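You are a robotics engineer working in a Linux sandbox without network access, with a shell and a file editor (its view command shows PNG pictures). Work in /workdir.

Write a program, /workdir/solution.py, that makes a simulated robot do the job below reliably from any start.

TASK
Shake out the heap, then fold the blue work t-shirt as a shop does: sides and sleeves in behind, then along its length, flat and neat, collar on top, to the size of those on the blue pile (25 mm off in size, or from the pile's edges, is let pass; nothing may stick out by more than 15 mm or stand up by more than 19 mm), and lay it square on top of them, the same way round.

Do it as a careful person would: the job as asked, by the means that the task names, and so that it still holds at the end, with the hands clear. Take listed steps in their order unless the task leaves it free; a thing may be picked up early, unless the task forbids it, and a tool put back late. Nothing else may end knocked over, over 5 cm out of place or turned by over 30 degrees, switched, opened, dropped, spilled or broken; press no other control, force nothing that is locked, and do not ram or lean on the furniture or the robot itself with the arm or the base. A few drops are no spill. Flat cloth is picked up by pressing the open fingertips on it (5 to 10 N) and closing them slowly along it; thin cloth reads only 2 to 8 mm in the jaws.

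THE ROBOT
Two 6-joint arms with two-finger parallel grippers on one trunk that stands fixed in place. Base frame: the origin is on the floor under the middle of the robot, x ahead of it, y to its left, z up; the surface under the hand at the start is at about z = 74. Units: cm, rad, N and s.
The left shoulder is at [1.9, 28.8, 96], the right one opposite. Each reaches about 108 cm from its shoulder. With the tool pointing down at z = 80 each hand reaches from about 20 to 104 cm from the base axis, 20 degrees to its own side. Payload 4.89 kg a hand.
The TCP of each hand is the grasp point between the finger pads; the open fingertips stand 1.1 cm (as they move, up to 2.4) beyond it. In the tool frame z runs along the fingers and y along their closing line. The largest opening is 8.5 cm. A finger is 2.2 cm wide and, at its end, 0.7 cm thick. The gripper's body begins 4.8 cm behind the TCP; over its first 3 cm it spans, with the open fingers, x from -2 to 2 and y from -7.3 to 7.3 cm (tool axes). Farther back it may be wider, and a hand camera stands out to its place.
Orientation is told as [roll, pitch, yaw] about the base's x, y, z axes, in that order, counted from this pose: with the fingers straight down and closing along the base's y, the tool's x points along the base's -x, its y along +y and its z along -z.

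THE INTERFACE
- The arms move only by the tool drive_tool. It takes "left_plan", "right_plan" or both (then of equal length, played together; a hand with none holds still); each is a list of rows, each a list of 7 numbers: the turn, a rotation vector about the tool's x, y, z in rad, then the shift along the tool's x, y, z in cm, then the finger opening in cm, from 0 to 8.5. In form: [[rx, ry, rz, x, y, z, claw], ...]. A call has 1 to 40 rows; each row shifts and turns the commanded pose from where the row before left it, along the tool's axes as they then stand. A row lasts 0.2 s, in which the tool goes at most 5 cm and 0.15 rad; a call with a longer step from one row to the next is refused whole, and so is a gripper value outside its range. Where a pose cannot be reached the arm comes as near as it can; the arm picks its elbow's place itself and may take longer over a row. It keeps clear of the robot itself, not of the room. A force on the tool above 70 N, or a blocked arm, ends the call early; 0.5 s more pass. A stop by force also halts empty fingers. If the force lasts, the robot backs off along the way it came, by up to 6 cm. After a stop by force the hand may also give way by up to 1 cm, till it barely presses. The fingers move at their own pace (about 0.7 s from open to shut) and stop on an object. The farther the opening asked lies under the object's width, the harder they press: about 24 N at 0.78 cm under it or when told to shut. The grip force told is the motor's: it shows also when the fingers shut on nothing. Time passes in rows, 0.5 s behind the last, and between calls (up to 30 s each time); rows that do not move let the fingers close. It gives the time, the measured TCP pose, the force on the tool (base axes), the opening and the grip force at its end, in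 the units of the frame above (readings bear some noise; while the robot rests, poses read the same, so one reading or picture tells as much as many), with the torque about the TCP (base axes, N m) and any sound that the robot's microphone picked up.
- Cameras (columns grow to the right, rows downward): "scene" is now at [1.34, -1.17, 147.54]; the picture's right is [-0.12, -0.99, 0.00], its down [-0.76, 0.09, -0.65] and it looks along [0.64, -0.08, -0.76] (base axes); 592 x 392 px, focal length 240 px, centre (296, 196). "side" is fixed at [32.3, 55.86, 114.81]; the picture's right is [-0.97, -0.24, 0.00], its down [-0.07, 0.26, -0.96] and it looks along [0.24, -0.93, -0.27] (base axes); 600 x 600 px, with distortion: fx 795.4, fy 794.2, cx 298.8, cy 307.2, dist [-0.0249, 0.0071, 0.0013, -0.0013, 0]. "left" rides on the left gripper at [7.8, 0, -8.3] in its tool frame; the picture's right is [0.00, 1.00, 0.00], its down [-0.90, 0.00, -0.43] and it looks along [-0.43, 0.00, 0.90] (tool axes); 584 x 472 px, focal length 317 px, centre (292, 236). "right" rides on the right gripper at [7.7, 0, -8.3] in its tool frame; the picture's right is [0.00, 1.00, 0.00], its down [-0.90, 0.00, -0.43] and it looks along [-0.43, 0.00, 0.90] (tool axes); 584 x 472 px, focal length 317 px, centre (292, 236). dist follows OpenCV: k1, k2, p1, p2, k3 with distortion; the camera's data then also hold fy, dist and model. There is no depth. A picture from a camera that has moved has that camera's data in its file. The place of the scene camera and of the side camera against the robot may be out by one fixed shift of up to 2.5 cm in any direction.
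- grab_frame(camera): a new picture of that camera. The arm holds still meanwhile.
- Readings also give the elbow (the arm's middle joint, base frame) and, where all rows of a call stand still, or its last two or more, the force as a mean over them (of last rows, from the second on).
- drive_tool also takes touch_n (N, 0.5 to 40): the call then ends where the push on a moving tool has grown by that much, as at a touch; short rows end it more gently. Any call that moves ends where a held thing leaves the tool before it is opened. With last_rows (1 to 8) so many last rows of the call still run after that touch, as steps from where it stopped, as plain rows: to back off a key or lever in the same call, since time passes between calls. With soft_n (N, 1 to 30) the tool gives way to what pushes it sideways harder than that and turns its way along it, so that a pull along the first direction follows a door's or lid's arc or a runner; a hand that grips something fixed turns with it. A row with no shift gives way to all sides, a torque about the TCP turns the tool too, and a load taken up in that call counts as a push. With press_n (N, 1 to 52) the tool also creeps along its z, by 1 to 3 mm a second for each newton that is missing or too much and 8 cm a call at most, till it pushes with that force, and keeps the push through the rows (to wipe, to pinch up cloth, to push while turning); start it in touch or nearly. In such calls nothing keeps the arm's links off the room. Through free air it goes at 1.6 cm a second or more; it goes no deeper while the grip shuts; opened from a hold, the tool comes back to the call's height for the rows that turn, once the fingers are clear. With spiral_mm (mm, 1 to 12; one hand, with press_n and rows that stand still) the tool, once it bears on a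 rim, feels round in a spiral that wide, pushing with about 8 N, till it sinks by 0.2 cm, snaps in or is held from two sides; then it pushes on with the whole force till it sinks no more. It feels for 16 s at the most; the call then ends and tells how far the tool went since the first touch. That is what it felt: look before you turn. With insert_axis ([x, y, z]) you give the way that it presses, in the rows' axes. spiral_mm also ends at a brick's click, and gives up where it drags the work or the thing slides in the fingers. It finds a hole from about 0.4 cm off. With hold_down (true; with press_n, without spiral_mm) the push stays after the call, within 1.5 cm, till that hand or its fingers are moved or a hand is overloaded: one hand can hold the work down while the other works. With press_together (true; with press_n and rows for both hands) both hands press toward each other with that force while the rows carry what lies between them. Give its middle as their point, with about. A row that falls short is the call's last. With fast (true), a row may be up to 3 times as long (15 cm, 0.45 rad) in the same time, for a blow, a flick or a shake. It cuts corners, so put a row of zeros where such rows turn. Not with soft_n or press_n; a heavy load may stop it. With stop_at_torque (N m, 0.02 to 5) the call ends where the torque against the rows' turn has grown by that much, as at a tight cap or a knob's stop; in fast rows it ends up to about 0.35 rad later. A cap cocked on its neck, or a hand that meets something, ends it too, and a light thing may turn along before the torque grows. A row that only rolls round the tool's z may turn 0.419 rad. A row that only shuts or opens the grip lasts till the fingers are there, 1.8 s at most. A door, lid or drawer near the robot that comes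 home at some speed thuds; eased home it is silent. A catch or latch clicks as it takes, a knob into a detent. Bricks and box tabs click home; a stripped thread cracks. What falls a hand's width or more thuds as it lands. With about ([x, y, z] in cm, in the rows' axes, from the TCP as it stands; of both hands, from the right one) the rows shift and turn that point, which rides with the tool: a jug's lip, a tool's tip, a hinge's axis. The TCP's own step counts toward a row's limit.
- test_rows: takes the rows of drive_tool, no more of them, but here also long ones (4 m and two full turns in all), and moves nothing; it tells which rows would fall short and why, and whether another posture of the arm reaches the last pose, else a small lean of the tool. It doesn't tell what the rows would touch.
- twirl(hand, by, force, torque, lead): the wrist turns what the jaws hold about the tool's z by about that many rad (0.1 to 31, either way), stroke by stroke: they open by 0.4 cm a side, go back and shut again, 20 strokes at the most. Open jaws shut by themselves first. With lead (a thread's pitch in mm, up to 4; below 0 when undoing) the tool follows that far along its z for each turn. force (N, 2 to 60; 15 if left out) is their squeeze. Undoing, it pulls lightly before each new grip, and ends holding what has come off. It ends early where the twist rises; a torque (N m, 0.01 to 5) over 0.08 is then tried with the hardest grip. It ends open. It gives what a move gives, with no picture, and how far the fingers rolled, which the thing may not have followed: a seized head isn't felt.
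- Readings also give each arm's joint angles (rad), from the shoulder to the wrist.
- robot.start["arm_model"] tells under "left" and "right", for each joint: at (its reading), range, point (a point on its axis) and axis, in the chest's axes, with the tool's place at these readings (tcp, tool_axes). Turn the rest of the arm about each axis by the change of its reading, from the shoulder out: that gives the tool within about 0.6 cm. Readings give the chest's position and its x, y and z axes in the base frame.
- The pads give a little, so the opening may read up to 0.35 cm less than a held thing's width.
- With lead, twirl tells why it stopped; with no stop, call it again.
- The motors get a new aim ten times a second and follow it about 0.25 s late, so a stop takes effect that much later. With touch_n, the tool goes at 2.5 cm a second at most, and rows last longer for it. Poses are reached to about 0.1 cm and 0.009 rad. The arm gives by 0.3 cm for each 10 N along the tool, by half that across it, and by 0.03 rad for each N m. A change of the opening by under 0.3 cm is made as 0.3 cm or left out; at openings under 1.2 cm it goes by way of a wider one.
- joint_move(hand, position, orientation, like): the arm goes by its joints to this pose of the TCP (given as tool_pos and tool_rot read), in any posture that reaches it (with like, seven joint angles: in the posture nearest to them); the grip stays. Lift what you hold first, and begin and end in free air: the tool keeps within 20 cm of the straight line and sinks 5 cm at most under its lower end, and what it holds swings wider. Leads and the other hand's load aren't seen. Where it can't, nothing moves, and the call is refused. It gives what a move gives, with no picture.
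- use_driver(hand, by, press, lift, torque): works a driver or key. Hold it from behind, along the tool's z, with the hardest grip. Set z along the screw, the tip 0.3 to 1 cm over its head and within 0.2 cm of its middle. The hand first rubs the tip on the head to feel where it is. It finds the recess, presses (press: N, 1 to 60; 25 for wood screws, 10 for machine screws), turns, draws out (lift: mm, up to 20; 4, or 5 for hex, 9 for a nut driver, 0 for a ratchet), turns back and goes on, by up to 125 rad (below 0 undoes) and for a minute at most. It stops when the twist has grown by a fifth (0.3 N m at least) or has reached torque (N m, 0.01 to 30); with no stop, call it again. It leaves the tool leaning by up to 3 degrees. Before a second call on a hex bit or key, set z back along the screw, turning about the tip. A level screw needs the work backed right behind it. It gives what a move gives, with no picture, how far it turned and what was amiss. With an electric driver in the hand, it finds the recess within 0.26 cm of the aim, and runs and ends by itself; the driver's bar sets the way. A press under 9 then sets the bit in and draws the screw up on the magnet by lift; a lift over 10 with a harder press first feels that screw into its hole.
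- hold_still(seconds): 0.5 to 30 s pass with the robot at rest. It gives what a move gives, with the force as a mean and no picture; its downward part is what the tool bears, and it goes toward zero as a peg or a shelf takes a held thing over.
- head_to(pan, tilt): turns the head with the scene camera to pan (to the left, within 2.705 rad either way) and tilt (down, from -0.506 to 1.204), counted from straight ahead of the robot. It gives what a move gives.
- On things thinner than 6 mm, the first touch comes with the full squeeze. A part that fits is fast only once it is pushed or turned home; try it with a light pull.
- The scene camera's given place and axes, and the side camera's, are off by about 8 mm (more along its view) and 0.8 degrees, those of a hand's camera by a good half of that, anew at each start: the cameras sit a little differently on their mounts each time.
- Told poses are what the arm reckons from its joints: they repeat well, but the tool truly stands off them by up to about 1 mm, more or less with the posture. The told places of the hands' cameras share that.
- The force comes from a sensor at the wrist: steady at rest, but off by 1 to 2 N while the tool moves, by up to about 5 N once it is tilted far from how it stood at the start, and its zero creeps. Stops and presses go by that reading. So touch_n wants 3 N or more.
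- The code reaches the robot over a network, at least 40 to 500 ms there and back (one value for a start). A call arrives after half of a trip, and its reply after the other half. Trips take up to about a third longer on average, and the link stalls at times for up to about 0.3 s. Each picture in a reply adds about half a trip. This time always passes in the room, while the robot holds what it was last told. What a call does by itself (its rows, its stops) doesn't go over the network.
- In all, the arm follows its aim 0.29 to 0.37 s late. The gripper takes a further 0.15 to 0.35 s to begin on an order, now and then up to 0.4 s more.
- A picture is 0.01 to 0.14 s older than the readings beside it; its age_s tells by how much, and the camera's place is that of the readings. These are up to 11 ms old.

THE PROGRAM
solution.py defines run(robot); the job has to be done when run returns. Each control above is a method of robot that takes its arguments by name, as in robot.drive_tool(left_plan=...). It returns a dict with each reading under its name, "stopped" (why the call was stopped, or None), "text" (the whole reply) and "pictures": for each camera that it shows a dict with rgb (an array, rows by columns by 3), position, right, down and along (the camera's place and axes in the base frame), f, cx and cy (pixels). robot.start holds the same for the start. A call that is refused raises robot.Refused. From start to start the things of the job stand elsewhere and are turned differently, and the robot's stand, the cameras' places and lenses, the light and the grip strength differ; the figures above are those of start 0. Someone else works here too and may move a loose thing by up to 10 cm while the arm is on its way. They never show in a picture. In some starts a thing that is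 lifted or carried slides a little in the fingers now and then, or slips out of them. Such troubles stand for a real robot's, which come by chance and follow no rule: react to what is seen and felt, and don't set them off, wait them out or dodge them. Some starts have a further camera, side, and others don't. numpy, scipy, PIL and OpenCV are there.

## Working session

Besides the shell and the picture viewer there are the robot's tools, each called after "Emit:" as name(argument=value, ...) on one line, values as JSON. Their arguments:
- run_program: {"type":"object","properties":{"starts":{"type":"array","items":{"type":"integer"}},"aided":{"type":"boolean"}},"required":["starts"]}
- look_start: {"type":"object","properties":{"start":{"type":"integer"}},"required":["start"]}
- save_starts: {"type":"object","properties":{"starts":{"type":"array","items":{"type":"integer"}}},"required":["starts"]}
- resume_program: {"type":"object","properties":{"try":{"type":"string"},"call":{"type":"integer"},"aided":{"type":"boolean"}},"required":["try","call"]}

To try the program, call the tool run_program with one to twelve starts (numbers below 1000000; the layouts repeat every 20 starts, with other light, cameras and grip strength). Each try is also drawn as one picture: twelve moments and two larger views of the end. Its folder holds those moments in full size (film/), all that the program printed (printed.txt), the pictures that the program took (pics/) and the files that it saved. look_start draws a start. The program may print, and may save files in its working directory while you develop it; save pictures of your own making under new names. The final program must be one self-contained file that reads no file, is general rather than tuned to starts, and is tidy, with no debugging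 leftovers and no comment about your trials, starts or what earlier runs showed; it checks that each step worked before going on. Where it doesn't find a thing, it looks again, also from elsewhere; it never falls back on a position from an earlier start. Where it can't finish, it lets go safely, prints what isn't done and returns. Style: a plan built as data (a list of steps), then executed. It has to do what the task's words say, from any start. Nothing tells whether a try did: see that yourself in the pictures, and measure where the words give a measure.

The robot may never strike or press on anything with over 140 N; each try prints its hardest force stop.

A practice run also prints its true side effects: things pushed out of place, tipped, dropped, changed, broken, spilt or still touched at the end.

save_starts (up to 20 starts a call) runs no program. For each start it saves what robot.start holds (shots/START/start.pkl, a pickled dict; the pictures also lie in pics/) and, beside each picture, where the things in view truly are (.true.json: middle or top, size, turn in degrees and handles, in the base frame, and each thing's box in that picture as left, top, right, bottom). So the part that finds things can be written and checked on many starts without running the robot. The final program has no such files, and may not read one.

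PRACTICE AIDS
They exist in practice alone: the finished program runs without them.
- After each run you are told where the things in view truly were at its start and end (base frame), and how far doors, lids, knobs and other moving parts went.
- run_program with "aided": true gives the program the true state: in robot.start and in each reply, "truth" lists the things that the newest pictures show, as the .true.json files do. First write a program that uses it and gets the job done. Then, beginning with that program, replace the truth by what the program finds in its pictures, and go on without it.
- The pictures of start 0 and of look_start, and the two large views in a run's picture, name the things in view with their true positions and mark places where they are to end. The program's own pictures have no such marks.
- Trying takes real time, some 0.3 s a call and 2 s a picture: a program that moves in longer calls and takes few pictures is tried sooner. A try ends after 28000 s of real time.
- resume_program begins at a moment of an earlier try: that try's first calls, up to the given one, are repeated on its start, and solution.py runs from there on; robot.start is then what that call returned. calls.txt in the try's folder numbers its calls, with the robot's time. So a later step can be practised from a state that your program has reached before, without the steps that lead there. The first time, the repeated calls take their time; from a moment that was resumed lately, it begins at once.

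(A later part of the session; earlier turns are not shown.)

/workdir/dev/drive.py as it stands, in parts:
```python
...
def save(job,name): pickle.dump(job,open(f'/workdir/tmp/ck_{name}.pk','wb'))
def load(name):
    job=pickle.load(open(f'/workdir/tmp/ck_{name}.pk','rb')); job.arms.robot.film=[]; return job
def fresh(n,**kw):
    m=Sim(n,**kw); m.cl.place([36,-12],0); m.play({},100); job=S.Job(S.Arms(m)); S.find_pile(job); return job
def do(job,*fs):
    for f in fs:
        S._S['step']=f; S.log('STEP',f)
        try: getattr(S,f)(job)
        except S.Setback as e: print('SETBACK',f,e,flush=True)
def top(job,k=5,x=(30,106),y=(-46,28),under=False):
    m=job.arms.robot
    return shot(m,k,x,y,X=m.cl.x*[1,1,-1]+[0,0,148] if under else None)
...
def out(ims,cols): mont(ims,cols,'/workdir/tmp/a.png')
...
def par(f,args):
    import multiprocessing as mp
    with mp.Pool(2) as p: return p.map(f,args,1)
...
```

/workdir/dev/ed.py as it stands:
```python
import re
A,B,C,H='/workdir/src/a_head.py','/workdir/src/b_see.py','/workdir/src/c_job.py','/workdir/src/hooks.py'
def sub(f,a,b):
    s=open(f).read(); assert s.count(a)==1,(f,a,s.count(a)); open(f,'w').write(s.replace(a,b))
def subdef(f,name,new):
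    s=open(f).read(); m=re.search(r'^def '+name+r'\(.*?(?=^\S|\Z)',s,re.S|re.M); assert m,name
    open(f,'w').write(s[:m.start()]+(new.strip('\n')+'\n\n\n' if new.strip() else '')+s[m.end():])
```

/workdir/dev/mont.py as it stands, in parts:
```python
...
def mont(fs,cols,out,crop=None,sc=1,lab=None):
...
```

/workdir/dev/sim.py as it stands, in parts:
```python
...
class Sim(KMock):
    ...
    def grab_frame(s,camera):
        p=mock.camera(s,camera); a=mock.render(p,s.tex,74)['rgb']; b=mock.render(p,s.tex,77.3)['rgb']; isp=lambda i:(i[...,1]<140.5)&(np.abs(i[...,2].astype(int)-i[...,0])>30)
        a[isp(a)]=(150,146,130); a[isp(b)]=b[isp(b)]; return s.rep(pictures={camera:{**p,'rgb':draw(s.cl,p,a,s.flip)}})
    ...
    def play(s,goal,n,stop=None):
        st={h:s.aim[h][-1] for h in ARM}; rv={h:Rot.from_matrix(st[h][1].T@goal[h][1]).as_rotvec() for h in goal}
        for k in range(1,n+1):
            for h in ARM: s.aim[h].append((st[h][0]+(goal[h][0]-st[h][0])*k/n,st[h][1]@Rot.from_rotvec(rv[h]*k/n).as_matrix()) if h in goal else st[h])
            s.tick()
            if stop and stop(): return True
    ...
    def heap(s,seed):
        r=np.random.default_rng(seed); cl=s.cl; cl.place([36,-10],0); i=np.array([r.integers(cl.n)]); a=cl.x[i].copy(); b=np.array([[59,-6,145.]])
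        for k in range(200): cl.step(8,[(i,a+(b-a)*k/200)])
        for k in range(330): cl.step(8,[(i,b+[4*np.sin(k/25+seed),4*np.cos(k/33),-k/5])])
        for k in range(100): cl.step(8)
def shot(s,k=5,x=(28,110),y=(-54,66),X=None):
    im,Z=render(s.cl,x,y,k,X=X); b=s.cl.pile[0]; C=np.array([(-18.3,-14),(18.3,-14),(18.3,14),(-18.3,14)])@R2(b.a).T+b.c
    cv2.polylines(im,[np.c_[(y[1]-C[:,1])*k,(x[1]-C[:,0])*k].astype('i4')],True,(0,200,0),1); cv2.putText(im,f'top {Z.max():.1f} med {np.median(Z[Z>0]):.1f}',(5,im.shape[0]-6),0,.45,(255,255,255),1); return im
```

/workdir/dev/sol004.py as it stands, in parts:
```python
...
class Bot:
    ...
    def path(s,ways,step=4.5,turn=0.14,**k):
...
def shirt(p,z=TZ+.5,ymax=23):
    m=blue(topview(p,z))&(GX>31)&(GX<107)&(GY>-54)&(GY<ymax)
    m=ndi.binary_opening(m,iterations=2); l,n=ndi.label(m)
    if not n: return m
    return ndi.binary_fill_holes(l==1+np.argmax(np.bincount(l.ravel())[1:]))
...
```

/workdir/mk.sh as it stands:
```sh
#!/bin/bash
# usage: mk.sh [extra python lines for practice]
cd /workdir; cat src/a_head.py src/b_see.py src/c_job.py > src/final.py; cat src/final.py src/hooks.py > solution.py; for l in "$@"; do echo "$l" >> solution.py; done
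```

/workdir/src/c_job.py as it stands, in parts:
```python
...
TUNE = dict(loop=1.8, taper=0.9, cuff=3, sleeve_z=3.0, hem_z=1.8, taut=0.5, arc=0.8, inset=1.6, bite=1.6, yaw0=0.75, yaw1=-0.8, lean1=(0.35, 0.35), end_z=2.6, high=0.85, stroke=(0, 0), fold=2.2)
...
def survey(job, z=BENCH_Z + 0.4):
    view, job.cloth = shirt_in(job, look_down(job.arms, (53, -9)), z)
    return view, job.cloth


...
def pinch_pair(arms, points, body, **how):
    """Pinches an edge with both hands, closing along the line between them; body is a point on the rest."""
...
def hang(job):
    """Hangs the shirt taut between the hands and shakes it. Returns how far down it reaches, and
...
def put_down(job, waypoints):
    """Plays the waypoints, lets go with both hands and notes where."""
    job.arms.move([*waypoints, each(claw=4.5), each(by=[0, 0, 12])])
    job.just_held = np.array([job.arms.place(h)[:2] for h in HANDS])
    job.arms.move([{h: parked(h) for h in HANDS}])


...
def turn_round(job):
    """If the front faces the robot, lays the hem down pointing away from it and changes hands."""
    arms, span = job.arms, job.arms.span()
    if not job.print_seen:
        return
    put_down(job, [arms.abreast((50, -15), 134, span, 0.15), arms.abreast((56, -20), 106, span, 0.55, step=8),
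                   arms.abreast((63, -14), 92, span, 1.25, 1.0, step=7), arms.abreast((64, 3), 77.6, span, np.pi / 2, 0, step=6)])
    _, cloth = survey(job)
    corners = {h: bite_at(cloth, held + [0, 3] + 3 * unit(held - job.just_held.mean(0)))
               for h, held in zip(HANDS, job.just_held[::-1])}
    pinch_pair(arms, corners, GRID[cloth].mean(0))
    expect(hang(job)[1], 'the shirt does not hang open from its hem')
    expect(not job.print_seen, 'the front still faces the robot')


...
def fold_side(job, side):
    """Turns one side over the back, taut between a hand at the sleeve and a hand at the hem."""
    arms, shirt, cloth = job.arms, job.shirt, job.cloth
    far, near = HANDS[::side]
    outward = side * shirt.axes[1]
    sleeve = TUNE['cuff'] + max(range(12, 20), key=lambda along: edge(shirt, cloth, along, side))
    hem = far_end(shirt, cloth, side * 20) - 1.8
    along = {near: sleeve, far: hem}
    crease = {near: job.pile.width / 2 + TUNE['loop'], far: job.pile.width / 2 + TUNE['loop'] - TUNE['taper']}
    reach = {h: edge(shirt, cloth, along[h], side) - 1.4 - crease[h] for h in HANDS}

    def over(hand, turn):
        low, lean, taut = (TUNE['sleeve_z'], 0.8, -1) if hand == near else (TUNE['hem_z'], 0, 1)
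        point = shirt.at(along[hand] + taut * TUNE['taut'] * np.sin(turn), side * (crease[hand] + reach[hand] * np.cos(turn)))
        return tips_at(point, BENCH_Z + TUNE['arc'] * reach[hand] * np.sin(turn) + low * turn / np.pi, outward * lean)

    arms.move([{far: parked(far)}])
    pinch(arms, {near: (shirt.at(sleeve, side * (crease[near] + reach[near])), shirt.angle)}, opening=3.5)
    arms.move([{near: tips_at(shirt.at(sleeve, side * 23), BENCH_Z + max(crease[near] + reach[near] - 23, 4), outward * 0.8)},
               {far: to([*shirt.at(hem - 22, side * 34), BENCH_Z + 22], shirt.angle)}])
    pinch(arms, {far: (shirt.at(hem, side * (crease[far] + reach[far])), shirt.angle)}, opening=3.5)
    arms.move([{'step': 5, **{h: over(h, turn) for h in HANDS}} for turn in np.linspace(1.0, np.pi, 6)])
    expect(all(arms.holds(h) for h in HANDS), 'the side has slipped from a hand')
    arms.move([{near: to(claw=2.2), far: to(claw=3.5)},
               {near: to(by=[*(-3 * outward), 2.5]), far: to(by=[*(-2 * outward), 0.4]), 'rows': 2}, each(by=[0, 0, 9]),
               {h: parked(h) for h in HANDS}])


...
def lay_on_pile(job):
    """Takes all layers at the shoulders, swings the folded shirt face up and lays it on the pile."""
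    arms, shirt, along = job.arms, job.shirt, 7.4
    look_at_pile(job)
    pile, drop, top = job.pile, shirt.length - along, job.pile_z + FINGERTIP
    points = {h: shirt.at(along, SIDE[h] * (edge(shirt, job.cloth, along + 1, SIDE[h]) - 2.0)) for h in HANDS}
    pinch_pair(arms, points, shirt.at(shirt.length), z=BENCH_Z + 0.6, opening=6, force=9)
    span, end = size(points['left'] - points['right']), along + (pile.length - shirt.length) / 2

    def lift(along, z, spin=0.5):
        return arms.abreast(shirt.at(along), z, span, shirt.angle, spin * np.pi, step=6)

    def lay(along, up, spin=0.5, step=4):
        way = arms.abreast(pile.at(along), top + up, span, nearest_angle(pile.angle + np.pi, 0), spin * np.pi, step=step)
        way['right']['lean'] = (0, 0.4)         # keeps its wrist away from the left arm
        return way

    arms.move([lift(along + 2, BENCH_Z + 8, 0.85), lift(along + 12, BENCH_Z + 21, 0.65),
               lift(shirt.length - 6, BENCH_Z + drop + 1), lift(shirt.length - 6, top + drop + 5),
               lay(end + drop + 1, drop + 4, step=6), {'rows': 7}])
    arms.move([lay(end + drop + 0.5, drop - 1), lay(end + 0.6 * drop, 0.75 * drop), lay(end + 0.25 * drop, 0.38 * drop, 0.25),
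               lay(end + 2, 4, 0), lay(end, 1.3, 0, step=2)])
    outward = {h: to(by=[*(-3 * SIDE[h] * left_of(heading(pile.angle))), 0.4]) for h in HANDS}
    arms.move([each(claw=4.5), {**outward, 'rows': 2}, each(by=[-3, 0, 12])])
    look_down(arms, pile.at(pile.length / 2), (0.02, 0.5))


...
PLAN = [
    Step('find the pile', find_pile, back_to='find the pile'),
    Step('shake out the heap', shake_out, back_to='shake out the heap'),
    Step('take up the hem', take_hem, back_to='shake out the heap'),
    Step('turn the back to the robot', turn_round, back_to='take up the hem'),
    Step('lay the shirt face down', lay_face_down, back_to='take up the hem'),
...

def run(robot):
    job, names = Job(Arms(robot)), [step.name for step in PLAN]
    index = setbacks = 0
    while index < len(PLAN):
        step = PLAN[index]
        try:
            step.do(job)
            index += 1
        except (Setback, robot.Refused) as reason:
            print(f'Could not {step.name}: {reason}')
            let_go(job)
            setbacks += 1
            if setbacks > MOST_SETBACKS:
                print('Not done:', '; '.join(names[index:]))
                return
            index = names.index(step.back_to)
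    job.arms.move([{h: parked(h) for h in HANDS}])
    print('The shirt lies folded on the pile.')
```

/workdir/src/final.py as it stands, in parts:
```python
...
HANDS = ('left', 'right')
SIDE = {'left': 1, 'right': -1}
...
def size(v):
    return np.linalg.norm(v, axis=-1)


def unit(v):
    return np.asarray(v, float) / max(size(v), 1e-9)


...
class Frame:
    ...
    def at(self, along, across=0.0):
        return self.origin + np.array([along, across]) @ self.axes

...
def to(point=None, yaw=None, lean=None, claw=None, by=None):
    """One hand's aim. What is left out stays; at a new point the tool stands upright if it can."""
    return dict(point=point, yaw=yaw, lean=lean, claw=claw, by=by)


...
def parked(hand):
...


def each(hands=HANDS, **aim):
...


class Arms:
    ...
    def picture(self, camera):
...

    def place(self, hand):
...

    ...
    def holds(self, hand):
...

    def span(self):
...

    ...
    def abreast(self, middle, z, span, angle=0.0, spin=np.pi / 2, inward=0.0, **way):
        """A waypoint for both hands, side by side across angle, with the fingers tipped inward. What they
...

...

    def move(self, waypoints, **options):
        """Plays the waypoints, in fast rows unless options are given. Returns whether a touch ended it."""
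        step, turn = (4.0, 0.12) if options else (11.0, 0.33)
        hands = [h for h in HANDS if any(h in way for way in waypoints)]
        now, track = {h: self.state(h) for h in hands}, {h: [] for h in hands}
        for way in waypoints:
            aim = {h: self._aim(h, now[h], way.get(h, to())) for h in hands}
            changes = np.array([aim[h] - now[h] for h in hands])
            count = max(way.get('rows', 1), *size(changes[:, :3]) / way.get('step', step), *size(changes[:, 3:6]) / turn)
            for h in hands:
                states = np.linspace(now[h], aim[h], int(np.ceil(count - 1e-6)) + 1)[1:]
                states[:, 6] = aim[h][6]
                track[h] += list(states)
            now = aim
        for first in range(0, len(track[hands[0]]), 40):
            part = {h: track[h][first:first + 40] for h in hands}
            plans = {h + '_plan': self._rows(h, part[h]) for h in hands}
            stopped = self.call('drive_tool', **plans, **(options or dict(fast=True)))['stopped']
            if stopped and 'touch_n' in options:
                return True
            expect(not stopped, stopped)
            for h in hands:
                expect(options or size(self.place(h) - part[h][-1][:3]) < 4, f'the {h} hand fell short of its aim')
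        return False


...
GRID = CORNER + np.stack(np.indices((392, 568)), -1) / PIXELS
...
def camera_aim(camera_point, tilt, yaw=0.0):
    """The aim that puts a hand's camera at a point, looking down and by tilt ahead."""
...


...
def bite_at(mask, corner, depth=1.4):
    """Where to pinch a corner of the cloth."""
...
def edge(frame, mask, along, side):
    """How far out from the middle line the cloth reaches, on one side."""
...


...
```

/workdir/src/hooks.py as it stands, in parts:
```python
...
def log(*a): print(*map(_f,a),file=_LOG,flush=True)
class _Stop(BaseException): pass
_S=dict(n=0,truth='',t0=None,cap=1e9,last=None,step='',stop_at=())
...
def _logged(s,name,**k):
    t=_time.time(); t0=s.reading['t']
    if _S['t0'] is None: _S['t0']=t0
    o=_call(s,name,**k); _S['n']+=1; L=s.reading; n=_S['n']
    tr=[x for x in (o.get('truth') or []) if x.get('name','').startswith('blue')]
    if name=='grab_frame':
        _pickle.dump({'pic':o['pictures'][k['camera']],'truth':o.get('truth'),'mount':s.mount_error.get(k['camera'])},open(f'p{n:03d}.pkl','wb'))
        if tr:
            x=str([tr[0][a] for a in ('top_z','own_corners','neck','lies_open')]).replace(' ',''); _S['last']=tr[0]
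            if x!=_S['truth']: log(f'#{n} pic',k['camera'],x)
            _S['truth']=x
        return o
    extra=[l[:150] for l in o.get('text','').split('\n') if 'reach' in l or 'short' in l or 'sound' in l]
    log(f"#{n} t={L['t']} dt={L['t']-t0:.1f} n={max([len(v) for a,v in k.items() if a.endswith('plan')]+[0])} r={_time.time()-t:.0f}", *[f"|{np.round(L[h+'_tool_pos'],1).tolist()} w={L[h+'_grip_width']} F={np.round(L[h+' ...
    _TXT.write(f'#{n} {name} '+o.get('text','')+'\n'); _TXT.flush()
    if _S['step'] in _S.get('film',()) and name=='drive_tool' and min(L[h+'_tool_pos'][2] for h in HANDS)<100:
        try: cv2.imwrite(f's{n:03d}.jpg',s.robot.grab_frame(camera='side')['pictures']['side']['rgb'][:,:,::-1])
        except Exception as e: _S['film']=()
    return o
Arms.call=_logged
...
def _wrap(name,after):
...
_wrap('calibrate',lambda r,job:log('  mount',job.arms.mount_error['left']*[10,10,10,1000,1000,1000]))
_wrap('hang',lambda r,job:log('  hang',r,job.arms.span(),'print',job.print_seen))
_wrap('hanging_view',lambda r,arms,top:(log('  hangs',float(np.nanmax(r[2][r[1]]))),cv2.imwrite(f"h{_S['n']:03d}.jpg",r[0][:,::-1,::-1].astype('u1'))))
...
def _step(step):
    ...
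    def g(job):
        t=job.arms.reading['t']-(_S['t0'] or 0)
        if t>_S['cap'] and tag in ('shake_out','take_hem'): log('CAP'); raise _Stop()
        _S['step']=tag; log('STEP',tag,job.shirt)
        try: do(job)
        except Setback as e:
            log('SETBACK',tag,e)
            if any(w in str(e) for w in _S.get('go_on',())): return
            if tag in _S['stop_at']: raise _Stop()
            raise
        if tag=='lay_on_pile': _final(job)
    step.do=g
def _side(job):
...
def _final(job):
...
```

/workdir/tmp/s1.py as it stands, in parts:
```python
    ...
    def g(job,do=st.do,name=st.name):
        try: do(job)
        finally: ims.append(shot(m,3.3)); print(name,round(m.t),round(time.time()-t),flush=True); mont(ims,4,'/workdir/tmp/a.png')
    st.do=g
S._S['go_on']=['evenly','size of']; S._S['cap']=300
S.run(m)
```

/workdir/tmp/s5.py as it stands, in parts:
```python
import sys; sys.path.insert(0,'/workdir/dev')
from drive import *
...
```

View /workdir/tmp/a.png

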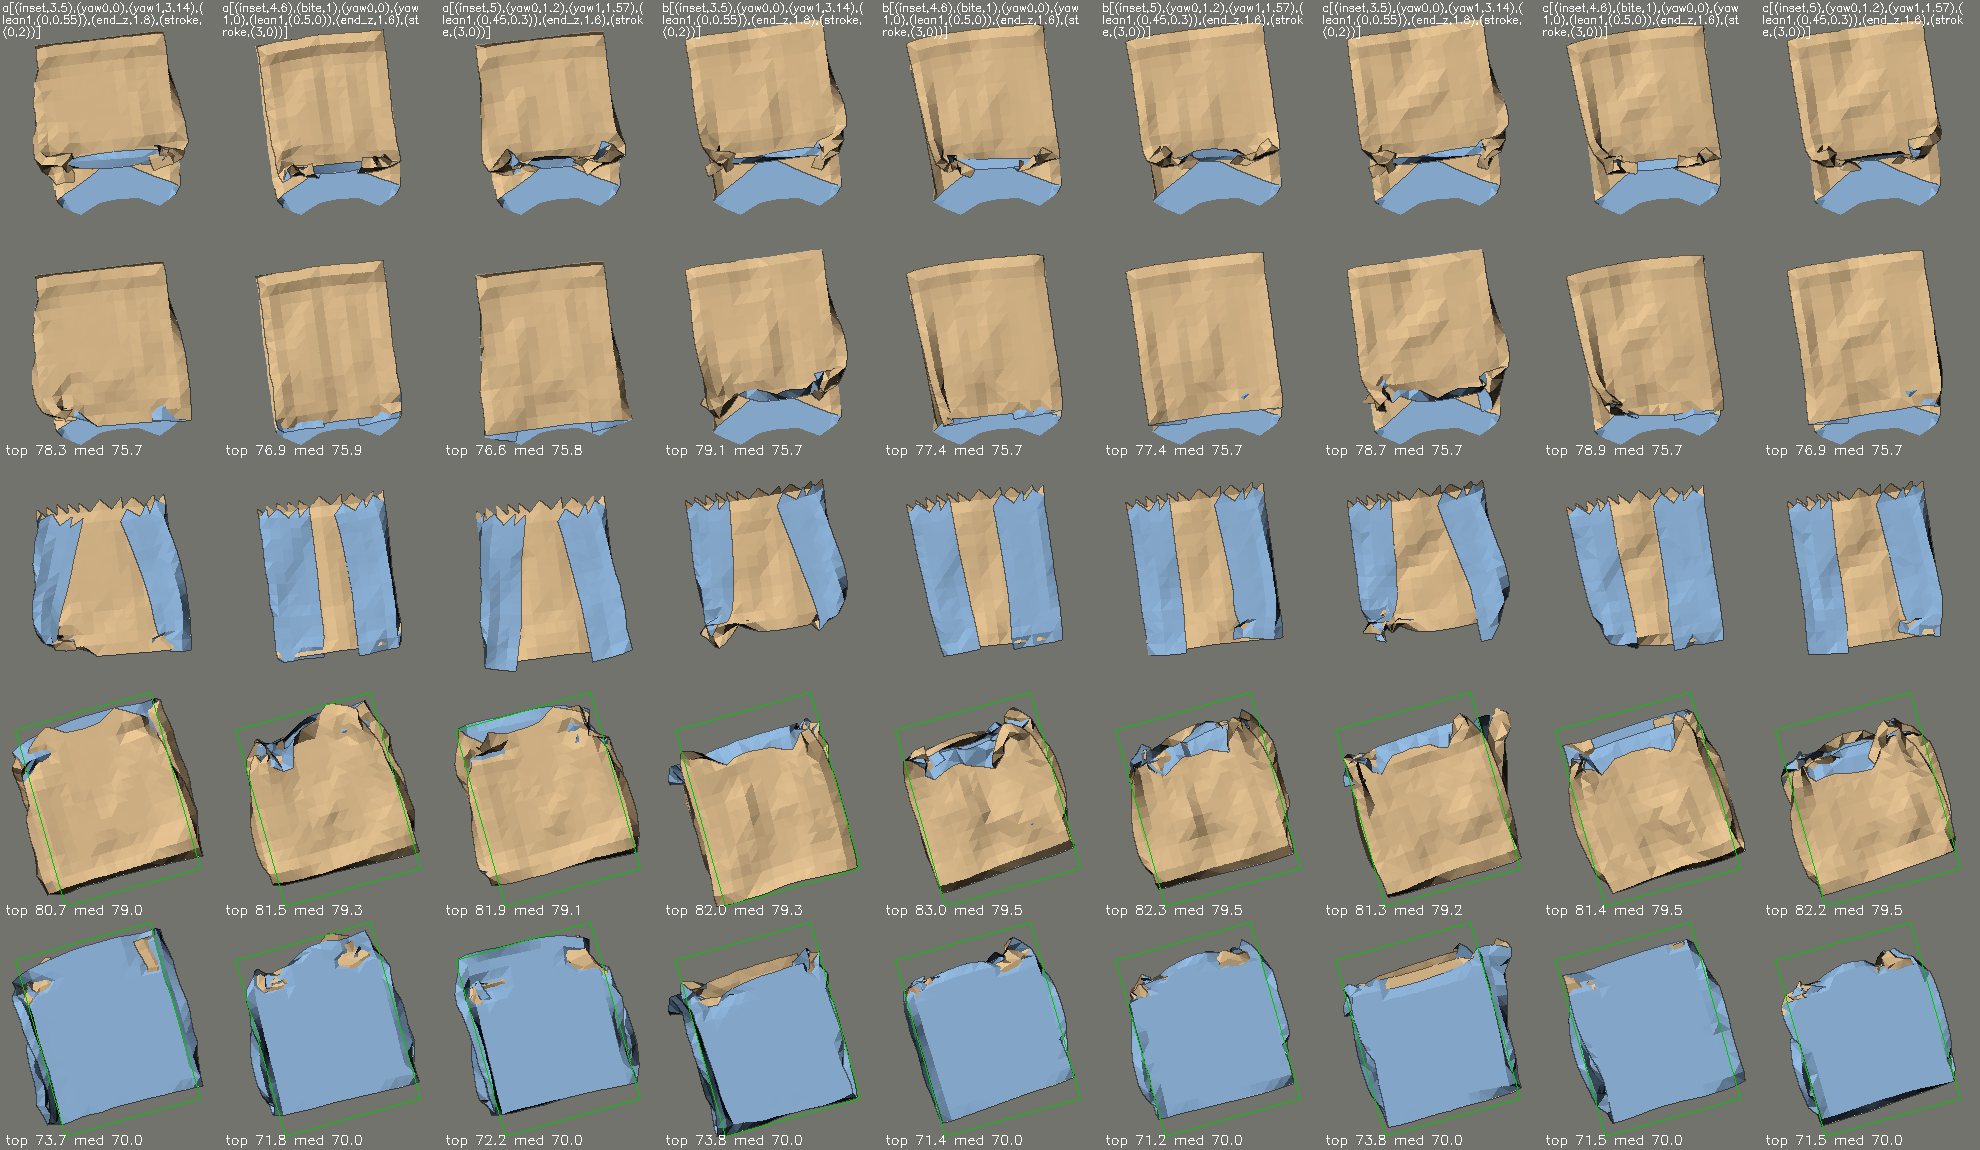

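```bash
cd /workdir; cat > tmp/e3.py <<'EOF'
import sys,pickle; sys.path.insert(0,'/workdir/dev')
from ed import *
sub(C,"    arms, shirt, along = job.arms, job.shirt, 7.4\n","    arms, shirt, along = job.arms, job.shirt, TUNE['t_along']\n")
sub(C,"edge(shirt, job.cloth, along + 1, SIDE[h]) - 2.0))","edge(shirt, job.cloth, along + 1, SIDE[h]) - TUNE['t_inset']))")
sub(C,"opening=6, force=9)","opening=TUNE['t_open'], force=9)")
s=open(C).read(); import re
s=re.sub(r"TUNE = dict\(.*\)\n","TUNE = dict(loop=1.7, taper=0.6, cuff=3, sleeve_z=3.0, hem_z=1.8, taut=0.5, arc=0.8, inset=5, bite=1.6, yaw0=1.2, yaw1=1.57, lean1=(0.45, 0.3), end_z=1.7, high=0.85, stroke=(3, 0), fold=1.5, t_along=6.2, t_inset=2.0, t_open=6)\n",s)
open(C,'w').write(s)
sub(H,"""        try: cv2.imwrite(f's{n:03d}.jpg',s.robot.grab_frame(camera='side')['pictures']['side']['rgb'][:,:,::-1])
        except Exception as e: _S['film']=()
""","""        for c in _S['cams']: cv2.imwrite(f's{n:03d}_{c}.jpg',s.robot.grab_frame(camera=c)['pictures'][c]['rgb'][:,:,::-1])
""")
sub(H," and name=='drive_tool' and min(L[h+'_tool_pos'][2] for h in HANDS)<100:"," and name=='drive_tool' and (min(L[h+'_tool_pos'][2] for h in HANDS)<100 or any(s.holds(h) for h in HANDS)):")
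sub(H,"""def run(robot):
    try:""","""def run(robot):
    _S['cams']=['side' if 'side' in robot.start['pictures'] else 'scene']
    if _S.get('variants'):
        k=int(np.argmin([size(np.array(p)-robot.start['left_tool_pos']) for p,_ in _S['variants']])); TUNE.update(_S['variants'][k][1]); log('VARIANT',str(_S['variants'][k][1]))
    try:""")
sub(H,"_wrap('hang',lambda r,job:log('  hang',r,job.arms.span(),'print',job.print_seen))","""def _hung(r,job):
    log('  hang',r,job.arms.span(),'print',job.print_seen)
    if not r[1] and job.arms.reading['t']-_S['t0']>_S['cap']: log('CAP'); raise _Stop()
_wrap('hang',_hung)""")
sub(H,"        if tag=='lay_on_pile': _final(job)\n","""        finally:
            if tag=='fold_length' and _S.get('profile') and job.shirt.length<50: job.arms.move([dict(left=camera_aim([job.shirt.at(18)[0],job.shirt.at(18)[1]+40,86],1.3,-1.57))]); job.arms.picture('left'); job.arms.move([dict(left=to(by=[0,0,25]))])
        if tag=='lay_on_pile': _final(job)
""")
EOF
python tmp/e3.py
cat > dev/var.py <<'EOF'
import pickle
def line(d):
    return "_S['variants']="+repr([(list(pickle.load(open(f'/workdir/shots/{n}/start.pkl','rb'))['left_tool_pos']),v) for n,v in d.items()])
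EOF
ls shots | tr '\n' ' '; python - <<'EOF'
import pickle
for n in range(20):
    s=pickle.load(open(f'/workdir/shots/{n}/start.pkl','rb')); print(n,s['left_tool_pos'],list(s['pictures']))
EOF
```

```text
0 1 10 11 12 13 14 15 16 17 18 19 2 3 4 5 6 7 8 9 0 [54.58, 12.69, 103.79] ['scene', 'right', 'left', 'side']
1 [54.34, 13.77, 107.25] ['scene', 'right', 'left', 'side']
2 [54.29, 14.01, 101.91] ['scene', 'right', 'left', 'side']
3 [67.38, 20.58, 103.29] ['scene', 'right', 'left', 'side']
4 [54.92, 11.21, 111.35] ['scene', 'right', 'left', 'side']
5 [54.34, 13.72, 109.6] ['scene', 'right', 'left', 'side']
6 [61.13, 15.99, 105.24] ['scene', 'right', 'left', 'side']
7 [51.55, 22.0, 111.6] ['scene', 'right', 'left', 'side']
8 [60.21, 17.68, 108.66] ['scene', 'right', 'left', 'side']
9 [52.37, 19.93, 108.8] ['scene', 'right', 'left', 'side']
10 [57.98, 21.19, 106.61] ['scene', 'right', 'left', 'side']
11 [52.91, 18.52, 102.67] ['scene', 'right', 'left', 'side']
12 [58.27, 24.91, 101.99] ['scene', 'right', 'left', 'side']
13 [54.72, 12.21, 107.46] ['scene', 'right', 'left', 'side']
14 [62.49, 15.32, 106.55] ['scene', 'right', 'left', 'side']
15 [53.77, 15.83, 103.89] ['scene', 'right', 'left', 'side']
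16 [59.49, 23.6, 103.41] ['scene', 'right', 'left', 'side']
17 [57.6, 19.45, 112.12] ['scene', 'right', 'left', 'side']
18 [54.48, 13.02, 108.63] ['scene', 'right', 'left', 'side']
19 [68.74, 22.66, 101.96] ['scene', 'right', 'left', 'side']
```

```bash
cd /workdir; sed -i "s/'side' in robot.start\['pictures'\]/'side' in robot.start.get('pictures',())/" src/hooks.py
cat > tmp/b14.py <<'EOF'
import sys; sys.path.insert(0,'/workdir/dev')
from var import line
A=dict(inset=3.0,yaw0=0,yaw1=3.14,lean1=(0,.55),end_z=2.0,stroke=(0,2))
B=dict(inset=4.4,bite=1.1,yaw0=0,yaw1=0,lean1=(.5,0),end_z=1.6,stroke=(3,0))
C=dict(inset=5.0)
T1=dict(t_along=7.4); T2=dict(t_along=6.0); T3=dict(t_along=6.6,t_inset=3.2,t_open=5)
print(line({0:{**C,**T1},1:{**C,**T2},2:{**C,**T3},3:{**A,**T2},4:{**B,**T2},5:{**C,**T2,'inset':5.8},6:{**A,**T1},7:{**B,**T3},8:{**C,**T1,'inset':4.2},9:{**C,**T3,'inset':5.8},10:{**A,**T3},11:{**B,**T1}}))
EOF
./mk.sh "$(python tmp/b14.py)" "_S.update(cap=215,go_on=['evenly','size of'],film=('fold_sides','fold_length','lay_on_pile'),profile=1,press=1)"
cat > tmp/s1.py <<'EOF'
import sys,os,time; sys.path.insert(0,'/workdir/dev'); sys.path.insert(0,'/workdir')
from sim import *
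os.chdir('/workdir/tmp/m'); os.system('rm -f *.pkl *.jpg')
import solution as S
n=int(sys.argv[1]); m=Sim(n,flip=bool(n%2),c=1.4,dead=.3); m.heap(n); ims=[shot(m,3.3)]; t=time.time()
for st in S.PLAN:
    def g(job,do=st.do,name=st.name):
        try: do(job)
        finally: ims.append(shot(m,3.3)); print(name,round(m.t),round(time.time()-t),flush=True); mont(ims,4,'/workdir/tmp/a.png')
    st.do=g
S.run(m)
EOF
time python tmp/s1.py 1 2>&1 | cut -c1-170
```

```text
find the pile 22 4
   grip right layers 4 [[12, -27], [12, -24], [12, -18], [15, -30], [15, -27], [15, -21], [15, -18], [18, -30], [18, -27]]
   grip left layers 2 [[66, 15], [66, 18], [66, 21], [69, 15]]
   grip right layers 1 [[3, -9], [3, -6]]
   grip left layers 2 [[66, 15], [66, 18], [66, 21], [69, 15], [69, 18]]
shake out the heap 100 86
   grip left layers 3 [[66, 18], [66, 21], [69, 15]]
   grip right layers 1 [[66, -24], [66, -21], [69, -24], [69, -21]]
   grip left layers 1 [[66, 15], [69, 15], [69, 18]]
   grip right layers 2 [[12, -30], [12, -24]]
   grip left layers 1 [[15, 33]]
   grip right layers 1 [[9, -24], [12, -27], [12, -24]]
   grip left layers 2 [[66, 15], [66, 18], [66, 21], [69, 24]]
   grip right layers 1 [[66, -24], [66, -21], [69, -24], [69, -21]]
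take up the hem 201 185
call 119 ['move', 'pinch', 'pinch', 'pinch_pair'] {'arms': (8, [3.5, 0.0, 4.0])}
   grip left layers 1 [[66, -21], [69, -24], [69, -21]]
   grip right layers 1 [[21, 27], [21, 30], [21, 33]]
call 121 ['move', 'hang', 'g', 'turn_round'] {'arms': (0, [3.9, 0.0, 4.0])}
turn the back to the robot 230 220
real	3m48.969s
user	3m48.778s
sys	0m0.244s
```

View /workdir/tmp/a.png

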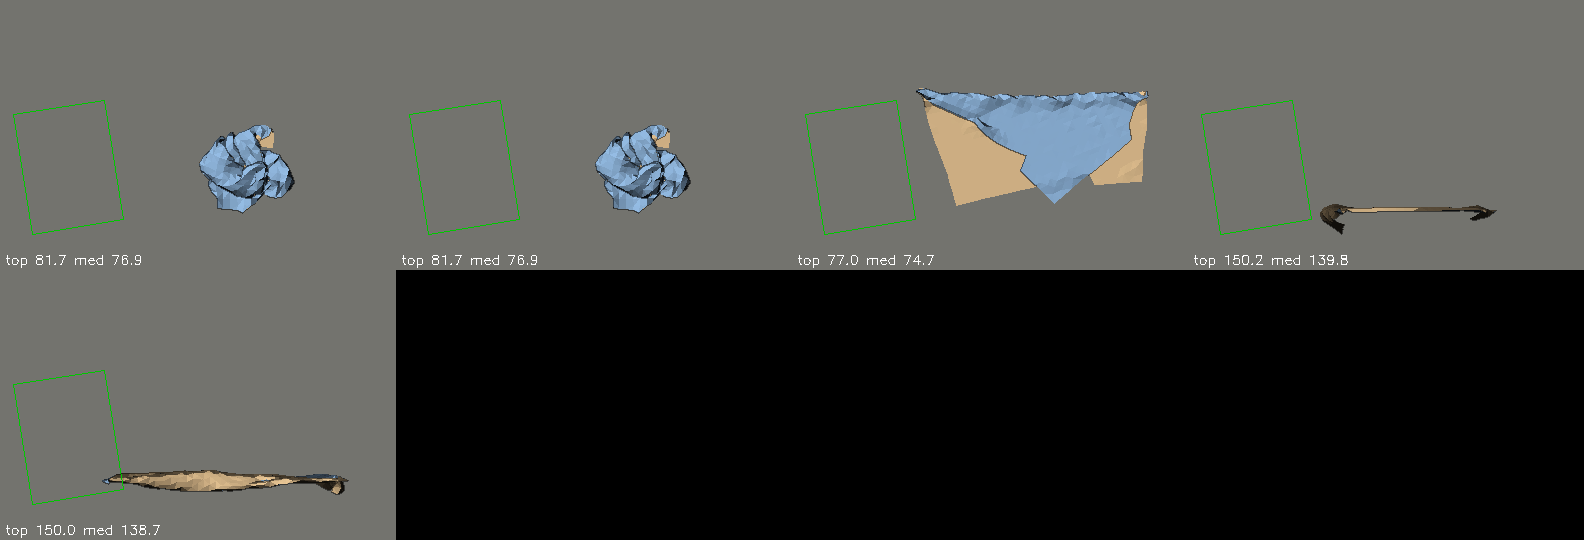

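```bash
cd /workdir; cat > tmp/s7.py <<'EOF'
import sys; sys.path.insert(0,'/workdir/dev')
from drive import *
def f(P):
    job=load('hang4'); m=job.arms.robot; arms=job.arms; span=arms.span()
    S.put_down(job,[arms.abreast(p[:2],p[2],span-p[5],p[3],p[4],step=p[6]) for p in P]); im=top(job,4)
    _,cloth=S.survey(job)
    corners = {h: S.bite_at(cloth, held + [0, 3] + 3 * S.unit(held - job.just_held.mean(0))) for h, held in zip(S.HANDS, job.just_held[::-1])}
    S.pinch_pair(arms, corners, S.GRID[cloth].mean(0)); print(S.hang(job),arms.span(),job.print_seen)
    return im
q=np.pi/2
out(par(f,[[(52,-24,146,.9,q,2,9),(57,-27,120,1.1,q,1,8),(62,-17,95,1.35,1,0,7),(64,1,77.6,q,0,0,6)],
 [(50,-26,146,1.1,q,8,9),(56,-30,120,1.25,q,4,8),(62,-19,95,1.4,1,0,7),(64,0,77.6,q,0,0,6)]]),2)
EOF
./mk.sh; time python tmp/s7.py 2>&1 | cut -c1-170
```

```text
multiprocessing.pool.RemoteTraceback: 
"""
Traceback (most recent call last):
  File "/workdir/tmp/s7.py", line 5, in f
    S.put_down(job,[arms.abreast(p[:2],p[2],span-p[5],p[3],p[4],step=p[6]) for p in P]); im=top(job,4)
    ~~~~~~~~~~^^^^^^^^^^^^^^^^^^^^^^^^^^^^^^^^^^^^^^^^^^^^^^^^^^^^^^^^^^^^^^^^^^^^^^^^^
  File "/workdir/solution.py", line 584, in put_down
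    job.arms.move([*waypoints, each(claw=4.5), each(by=[0, 0, 12])])
    ~~~~~~~~~~~~~^^^^^^^^^^^^^^^^^^^^^^^^^^^^^^^^^^^^^^^^^^^^^^^^^^^
  File "/workdir/solution.py", line 251, in move
    stopped = self.call('drive_tool', **plans, **(options or dict(fast=True)))['stopped']
              ~~~~~~~~~^^^^^^^^^^^^^^^^^^^^^^^^^^^^^^^^^^^^^^^^^^^^^^^^^^^^^^^
  File "/workdir/solution.py", line 892, in _logged
    o=_call(s,name,**k); _S['n']+=1; L=s.reading; n=_S['n']
  File "/workdir/solution.py", line 170, in call
    reply = getattr(self.robot, control)(**arguments)
  File "/workdir/dev/sim.py", line 90, in drive_tool
    if s.play(cur,50 if 'touch_n' in k else 80 if still else 25,touched if 'touch_n' in k else None): hit=True; break
       ~~~~~~^^^^^^^^^^^^^^^^^^^^^^^^^^^^^^^^^^^^^^^^^^^^^^^^^^^^^^^^^^^^^^^^^^^^^^^^^^^^^^^^^^^^^^^
  File "/workdir/dev/sim.py", line 73, in play
    s.tick()
    ~~~~~~^^
  File "/workdir/dev/sim.py", line 53, in tick
    cl.step(8,F0=F0,F1=F1,ties=ties); s.quiet=s.quiet+1 if np.percentile(np.abs(cl.v).max(1),99)<1.5 and not ties else 0
    ~~~~~~~^^^^^^^^^^^^^^^^^^^^^^^^^
  File "/workdir/dev/cloth.py", line 61, in step
    if s.hinge: f+=s.bend(x)
                   ~~~~~~^^^
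  File "/workdir/dev/cloth.py", line 75, in bend
    s.plastic=np.clip(s.plastic,th-s.dead,th+s.dead); tq=s.kh*(s.hinge*(th-np.sin(th))+3*(th-s.plastic)); u1,u2=n1*(tq*L/q1)[:,None],n2*(tq*L/q2)[:,None]; t1,t2=(dot(c-a,
                                   ^^^^^^
AttributeError: 'Cloth' object has no attribute 'dead'
"""

The above exception was the direct cause of the following exception:

Traceback (most recent call last):
  File "/workdir/tmp/s7.py", line 11, in <module>
    out(par(f,[[(52,-24,146,.9,q,2,9),(57,-27,120,1.1,q,1,8),(62,-17,95,1.35,1,0,7),(64,1,77.6,q,0,0,6)],
        ~~~^^^^^^^^^^^^^^^^^^^^^^^^^^^^^^^^^^^^^^^^^^^^^^^^^^^^^^^^^^^^^^^^^^^^^^^^^^^^^^^^^^^^^^^^^^^^^^
  File "/workdir/dev/drive.py", line 36, in par
    with mp.Pool(2) as p: return p.map(f,args,1)
                                 ~~~~~^^^^^^^^^^
AttributeError: 'Cloth' object has no attribute 'dead'
real	0m0.645s
user	0m0.563s
sys	0m0.109s
```

View /workdir/tmp/a.png

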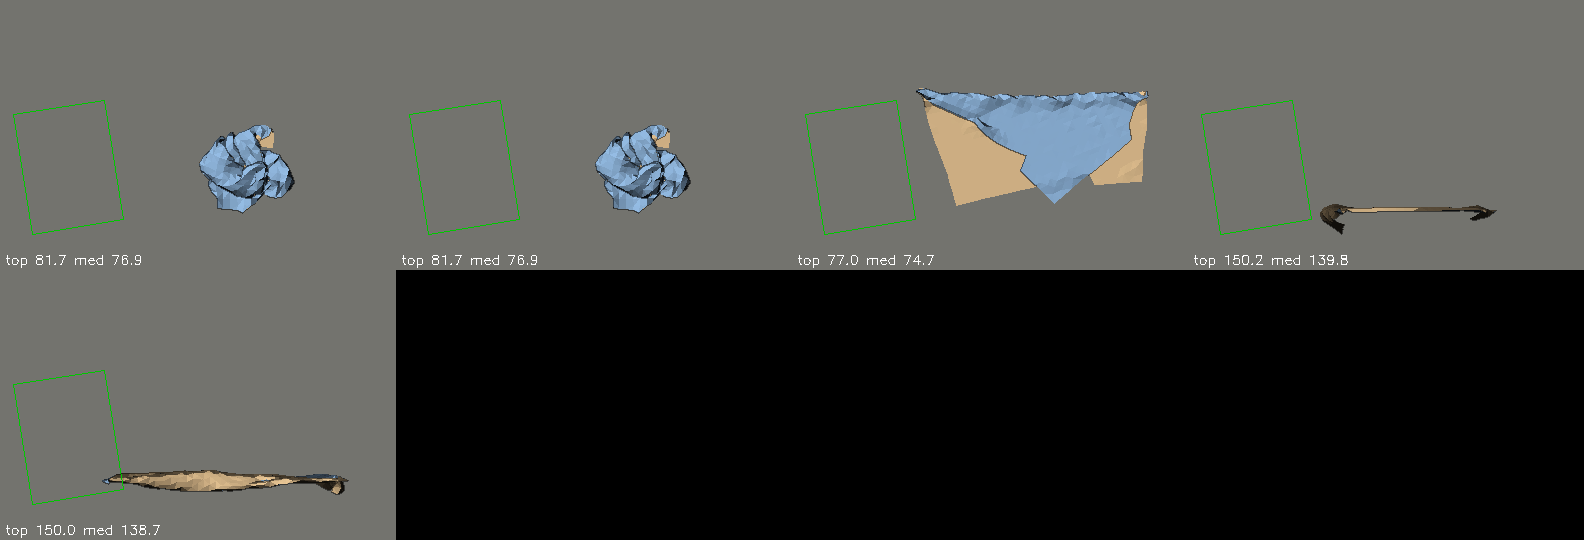

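```bash
cd /workdir; cat > tmp/s2.py <<'EOF'
import sys; sys.path.insert(0,'/workdir/dev')
from drive import *
job=fresh(4,c=1.4,dead=.3); m=job.arms.robot; m.cl.place([104,-13],np.pi); m.flip=True; m.play({},50); save(job,'flat4')
_,cl=S.survey(job); S.pinch_pair(job.arms,{'left':np.array([36.6,9.8]),'right':np.array([36.6,-35.8])},np.array([70,-13])); print(S.hang(job),job.arms.span(),job.print_seen); save(job,'hang4')
EOF
python tmp/s2.py; time python tmp/s7.py 2>&1 | cut -c1-170 | tail -20
```

```text
   grip left layers 1 [[66, -24], [66, -21], [69, -24], [69, -21]]
   grip right layers 1 [[66, 21], [66, 24], [69, 21]]
(67.75, True) 49.94000100120143 False
call 38 ['move', 'put_down', 'f', 'mapstar'] {'arms': (8, [-2.8, 7.0, 0.0]), 'right shelf': (12, array([ 85., -26., 127.]))}
   grip left layers 1 [[66, 21], [69, 21], [69, 24]]
   grip right layers 1 [[66, -24], [66, -21], [69, -21]]
(68.25, True) 48.690001026904895 True
call 38 ['move', 'put_down', 'f', 'mapstar'] {'right shelf': (11, array([ 85., -26., 127.])), 'arms': (7, [3.0, 7.0, 0.0])}
   grip left layers 1 [[66, 21], [69, 21]]
   grip right layers 1 [[60, -24], [60, -21], [63, -24], [63, -21]]
(64.75, True) 48.35 True
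real	0m45.052s
user	1m24.308s
sys	0m0.267s
```

View /workdir/tmp/a.png

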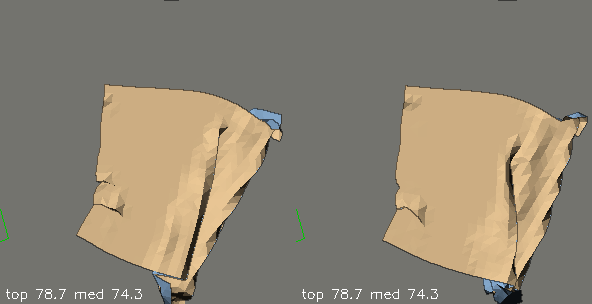

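```bash
cd /workdir; cat > tmp/e4.py <<'EOF'
import sys; sys.path.insert(0,'/workdir/dev')
from ed import *
sub(A,'''    def move(self, waypoints, **options):''','''    def withdrawn(self):
        """Waypoints that draw both hands out from under the shelf and park them."""
        return [{h: to(by=[min(68 - self.place(h)[0], 0), 0, 2]) for h in HANDS}, {h: parked(h) for h in HANDS}]

    def move(self, waypoints, **options):''')
sub(C,"    job.arms.move([{h: parked(h) for h in HANDS}])\n","    job.arms.move(job.arms.withdrawn())\n")
sub(C,"""each(by=[0, 0, 9]),
               {h: parked(h) for h in HANDS}])""","""each(by=[0, 0, 9]),
               *arms.withdrawn()])""")
sub(C,"""[arms.abreast((50, -15), 134, span, 0.15), arms.abreast((56, -20), 106, span, 0.55, step=8),
                   arms.abreast((63, -14), 92, span, 1.25, 1.0, step=7), arms.abreast((64, 3), 77.6, span, np.pi / 2, 0, step=6)]""",
"""[arms.abreast((53, -22), 145, span - 2, 0.7, step=9), arms.abreast((55, -25), 113, span, 0.9, step=8),
                   arms.abreast((61, -17), 92, span, 1.3, 1.0, step=7), arms.abreast((64, 0), 77.6, span, np.pi / 2, 0, step=6)]""")
EOF
python tmp/e4.py
./mk.sh "$(python tmp/b14.py)" "_S.update(cap=215,go_on=['evenly','size of'],film=('fold_sides','fold_length','lay_on_pile'),profile=1,press=1)"
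cat > tmp/s7.py <<'EOF'
import sys; sys.path.insert(0,'/workdir/dev')
from drive import *
job=load('hang4'); m=job.arms.robot; job.print_seen=True; m.flip=not m.flip; ims=[]; S._S['cams']=['scene']
pd=S.put_down
def g(*a): pd(*a); ims.append(shot(m,3.3))
S.put_down=g
for st in S.PLAN[3:]:
    try: st.do(job)
    except S.Setback as e: print('SETBACK',e)
    ims.append(shot(m,3.3)); print(st.name,m.t)
out(ims,4)
EOF
time python tmp/s7.py 2>&1 | cut -c1-170 | tail -40
```

```text
   grip left layers 1 [[66, 15], [66, 18], [69, 24]]
   grip right layers 3 [[24, -30], [24, -27], [24, -24], [27, -24]]
SETBACK the shirt does not hang open from its hem
turn the back to the robot 69.5
SETBACK the shirt does not lie flat
lay the shirt face down 80.9
   grip right layers 1 [[27, 21], [27, 24]]
   grip left layers 1 [[63, 18], [63, 24], [66, 18], [66, 21], [66, 24]]
   grip left layers 4 [[6, -18], [6, -15], [9, -15]]
   grip right layers 3 [[24, -30], [24, -24], [27, -27], [27, -24]]
fold in the sides and sleeves 133.9
call 92 ['move', 'pinch', 'pinch', 'fold_length'] {'arms': (11, [-0.5, 5.0, 5.0])}
   grip left layers 2 [[63, 12], [63, 15], [66, 9], [66, 12]]
   grip right layers 2 [[63, 15], [66, 9], [66, 12], [66, 15]]
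call 96 ['move', 'fold_length', 'g', '<module>'] {'arms': (7, [-2.3, 5.0, 5.0])}
call 98 ['move', 'fold_length', 'g', '<module>'] {'arms': (4, [-4.6, 4.0, 4.0])}
call 100 ['move', 'look_down', 'survey', 'g'] {'arms': (0, [0.5, 4.0, 4.0])}
fold along the length 152.20000000000002
   grip left layers 1 [[15, 30], [18, 27], [18, 30], [18, 33]]
   grip right layers 1 [[3, 6], [3, 9], [6, 6]]
call 116 ['move', 'lay_on_pile', 'g', '<module>'] {'right shelf': (13, array([ 84., -11., 130.])), 'left shelf': (12, array([ 82.,  15., 129.]))}
lay the shirt on the pile 203.00000000000003Traceback (most recent call last):
  File "/workdir/tmp/e4.py", line 8, in <module>
    sub(C,"    job.arms.move([{h: parked(h) for h in HANDS}])\n","    job.arms.move(job.arms.withdrawn())\n")
    ~~~^^^^^^^^^^^^^^^^^^^^^^^^^^^^^^^^^^^^^^^^^^^^^^^^^^^^^^^^^^^^^^^^^^^^^^^^^^^^^^^^^^^^^^^^^^^^^^^^^^^^^^
  File "/workdir/dev/ed.py", line 4, in sub
    s=open(f).read(); assert s.count(a)==1,(f,a,s.count(a)); open(f,'w').write(s.replace(a,b))
                             ^^^^^^^^^^^^^
AssertionError: ('/workdir/src/c_job.py', '    job.arms.move([{h: parked(h) for h in HANDS}])\n', 2)

real	2m46.436s
user	2m45.528s
sys	0m1.033s
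```

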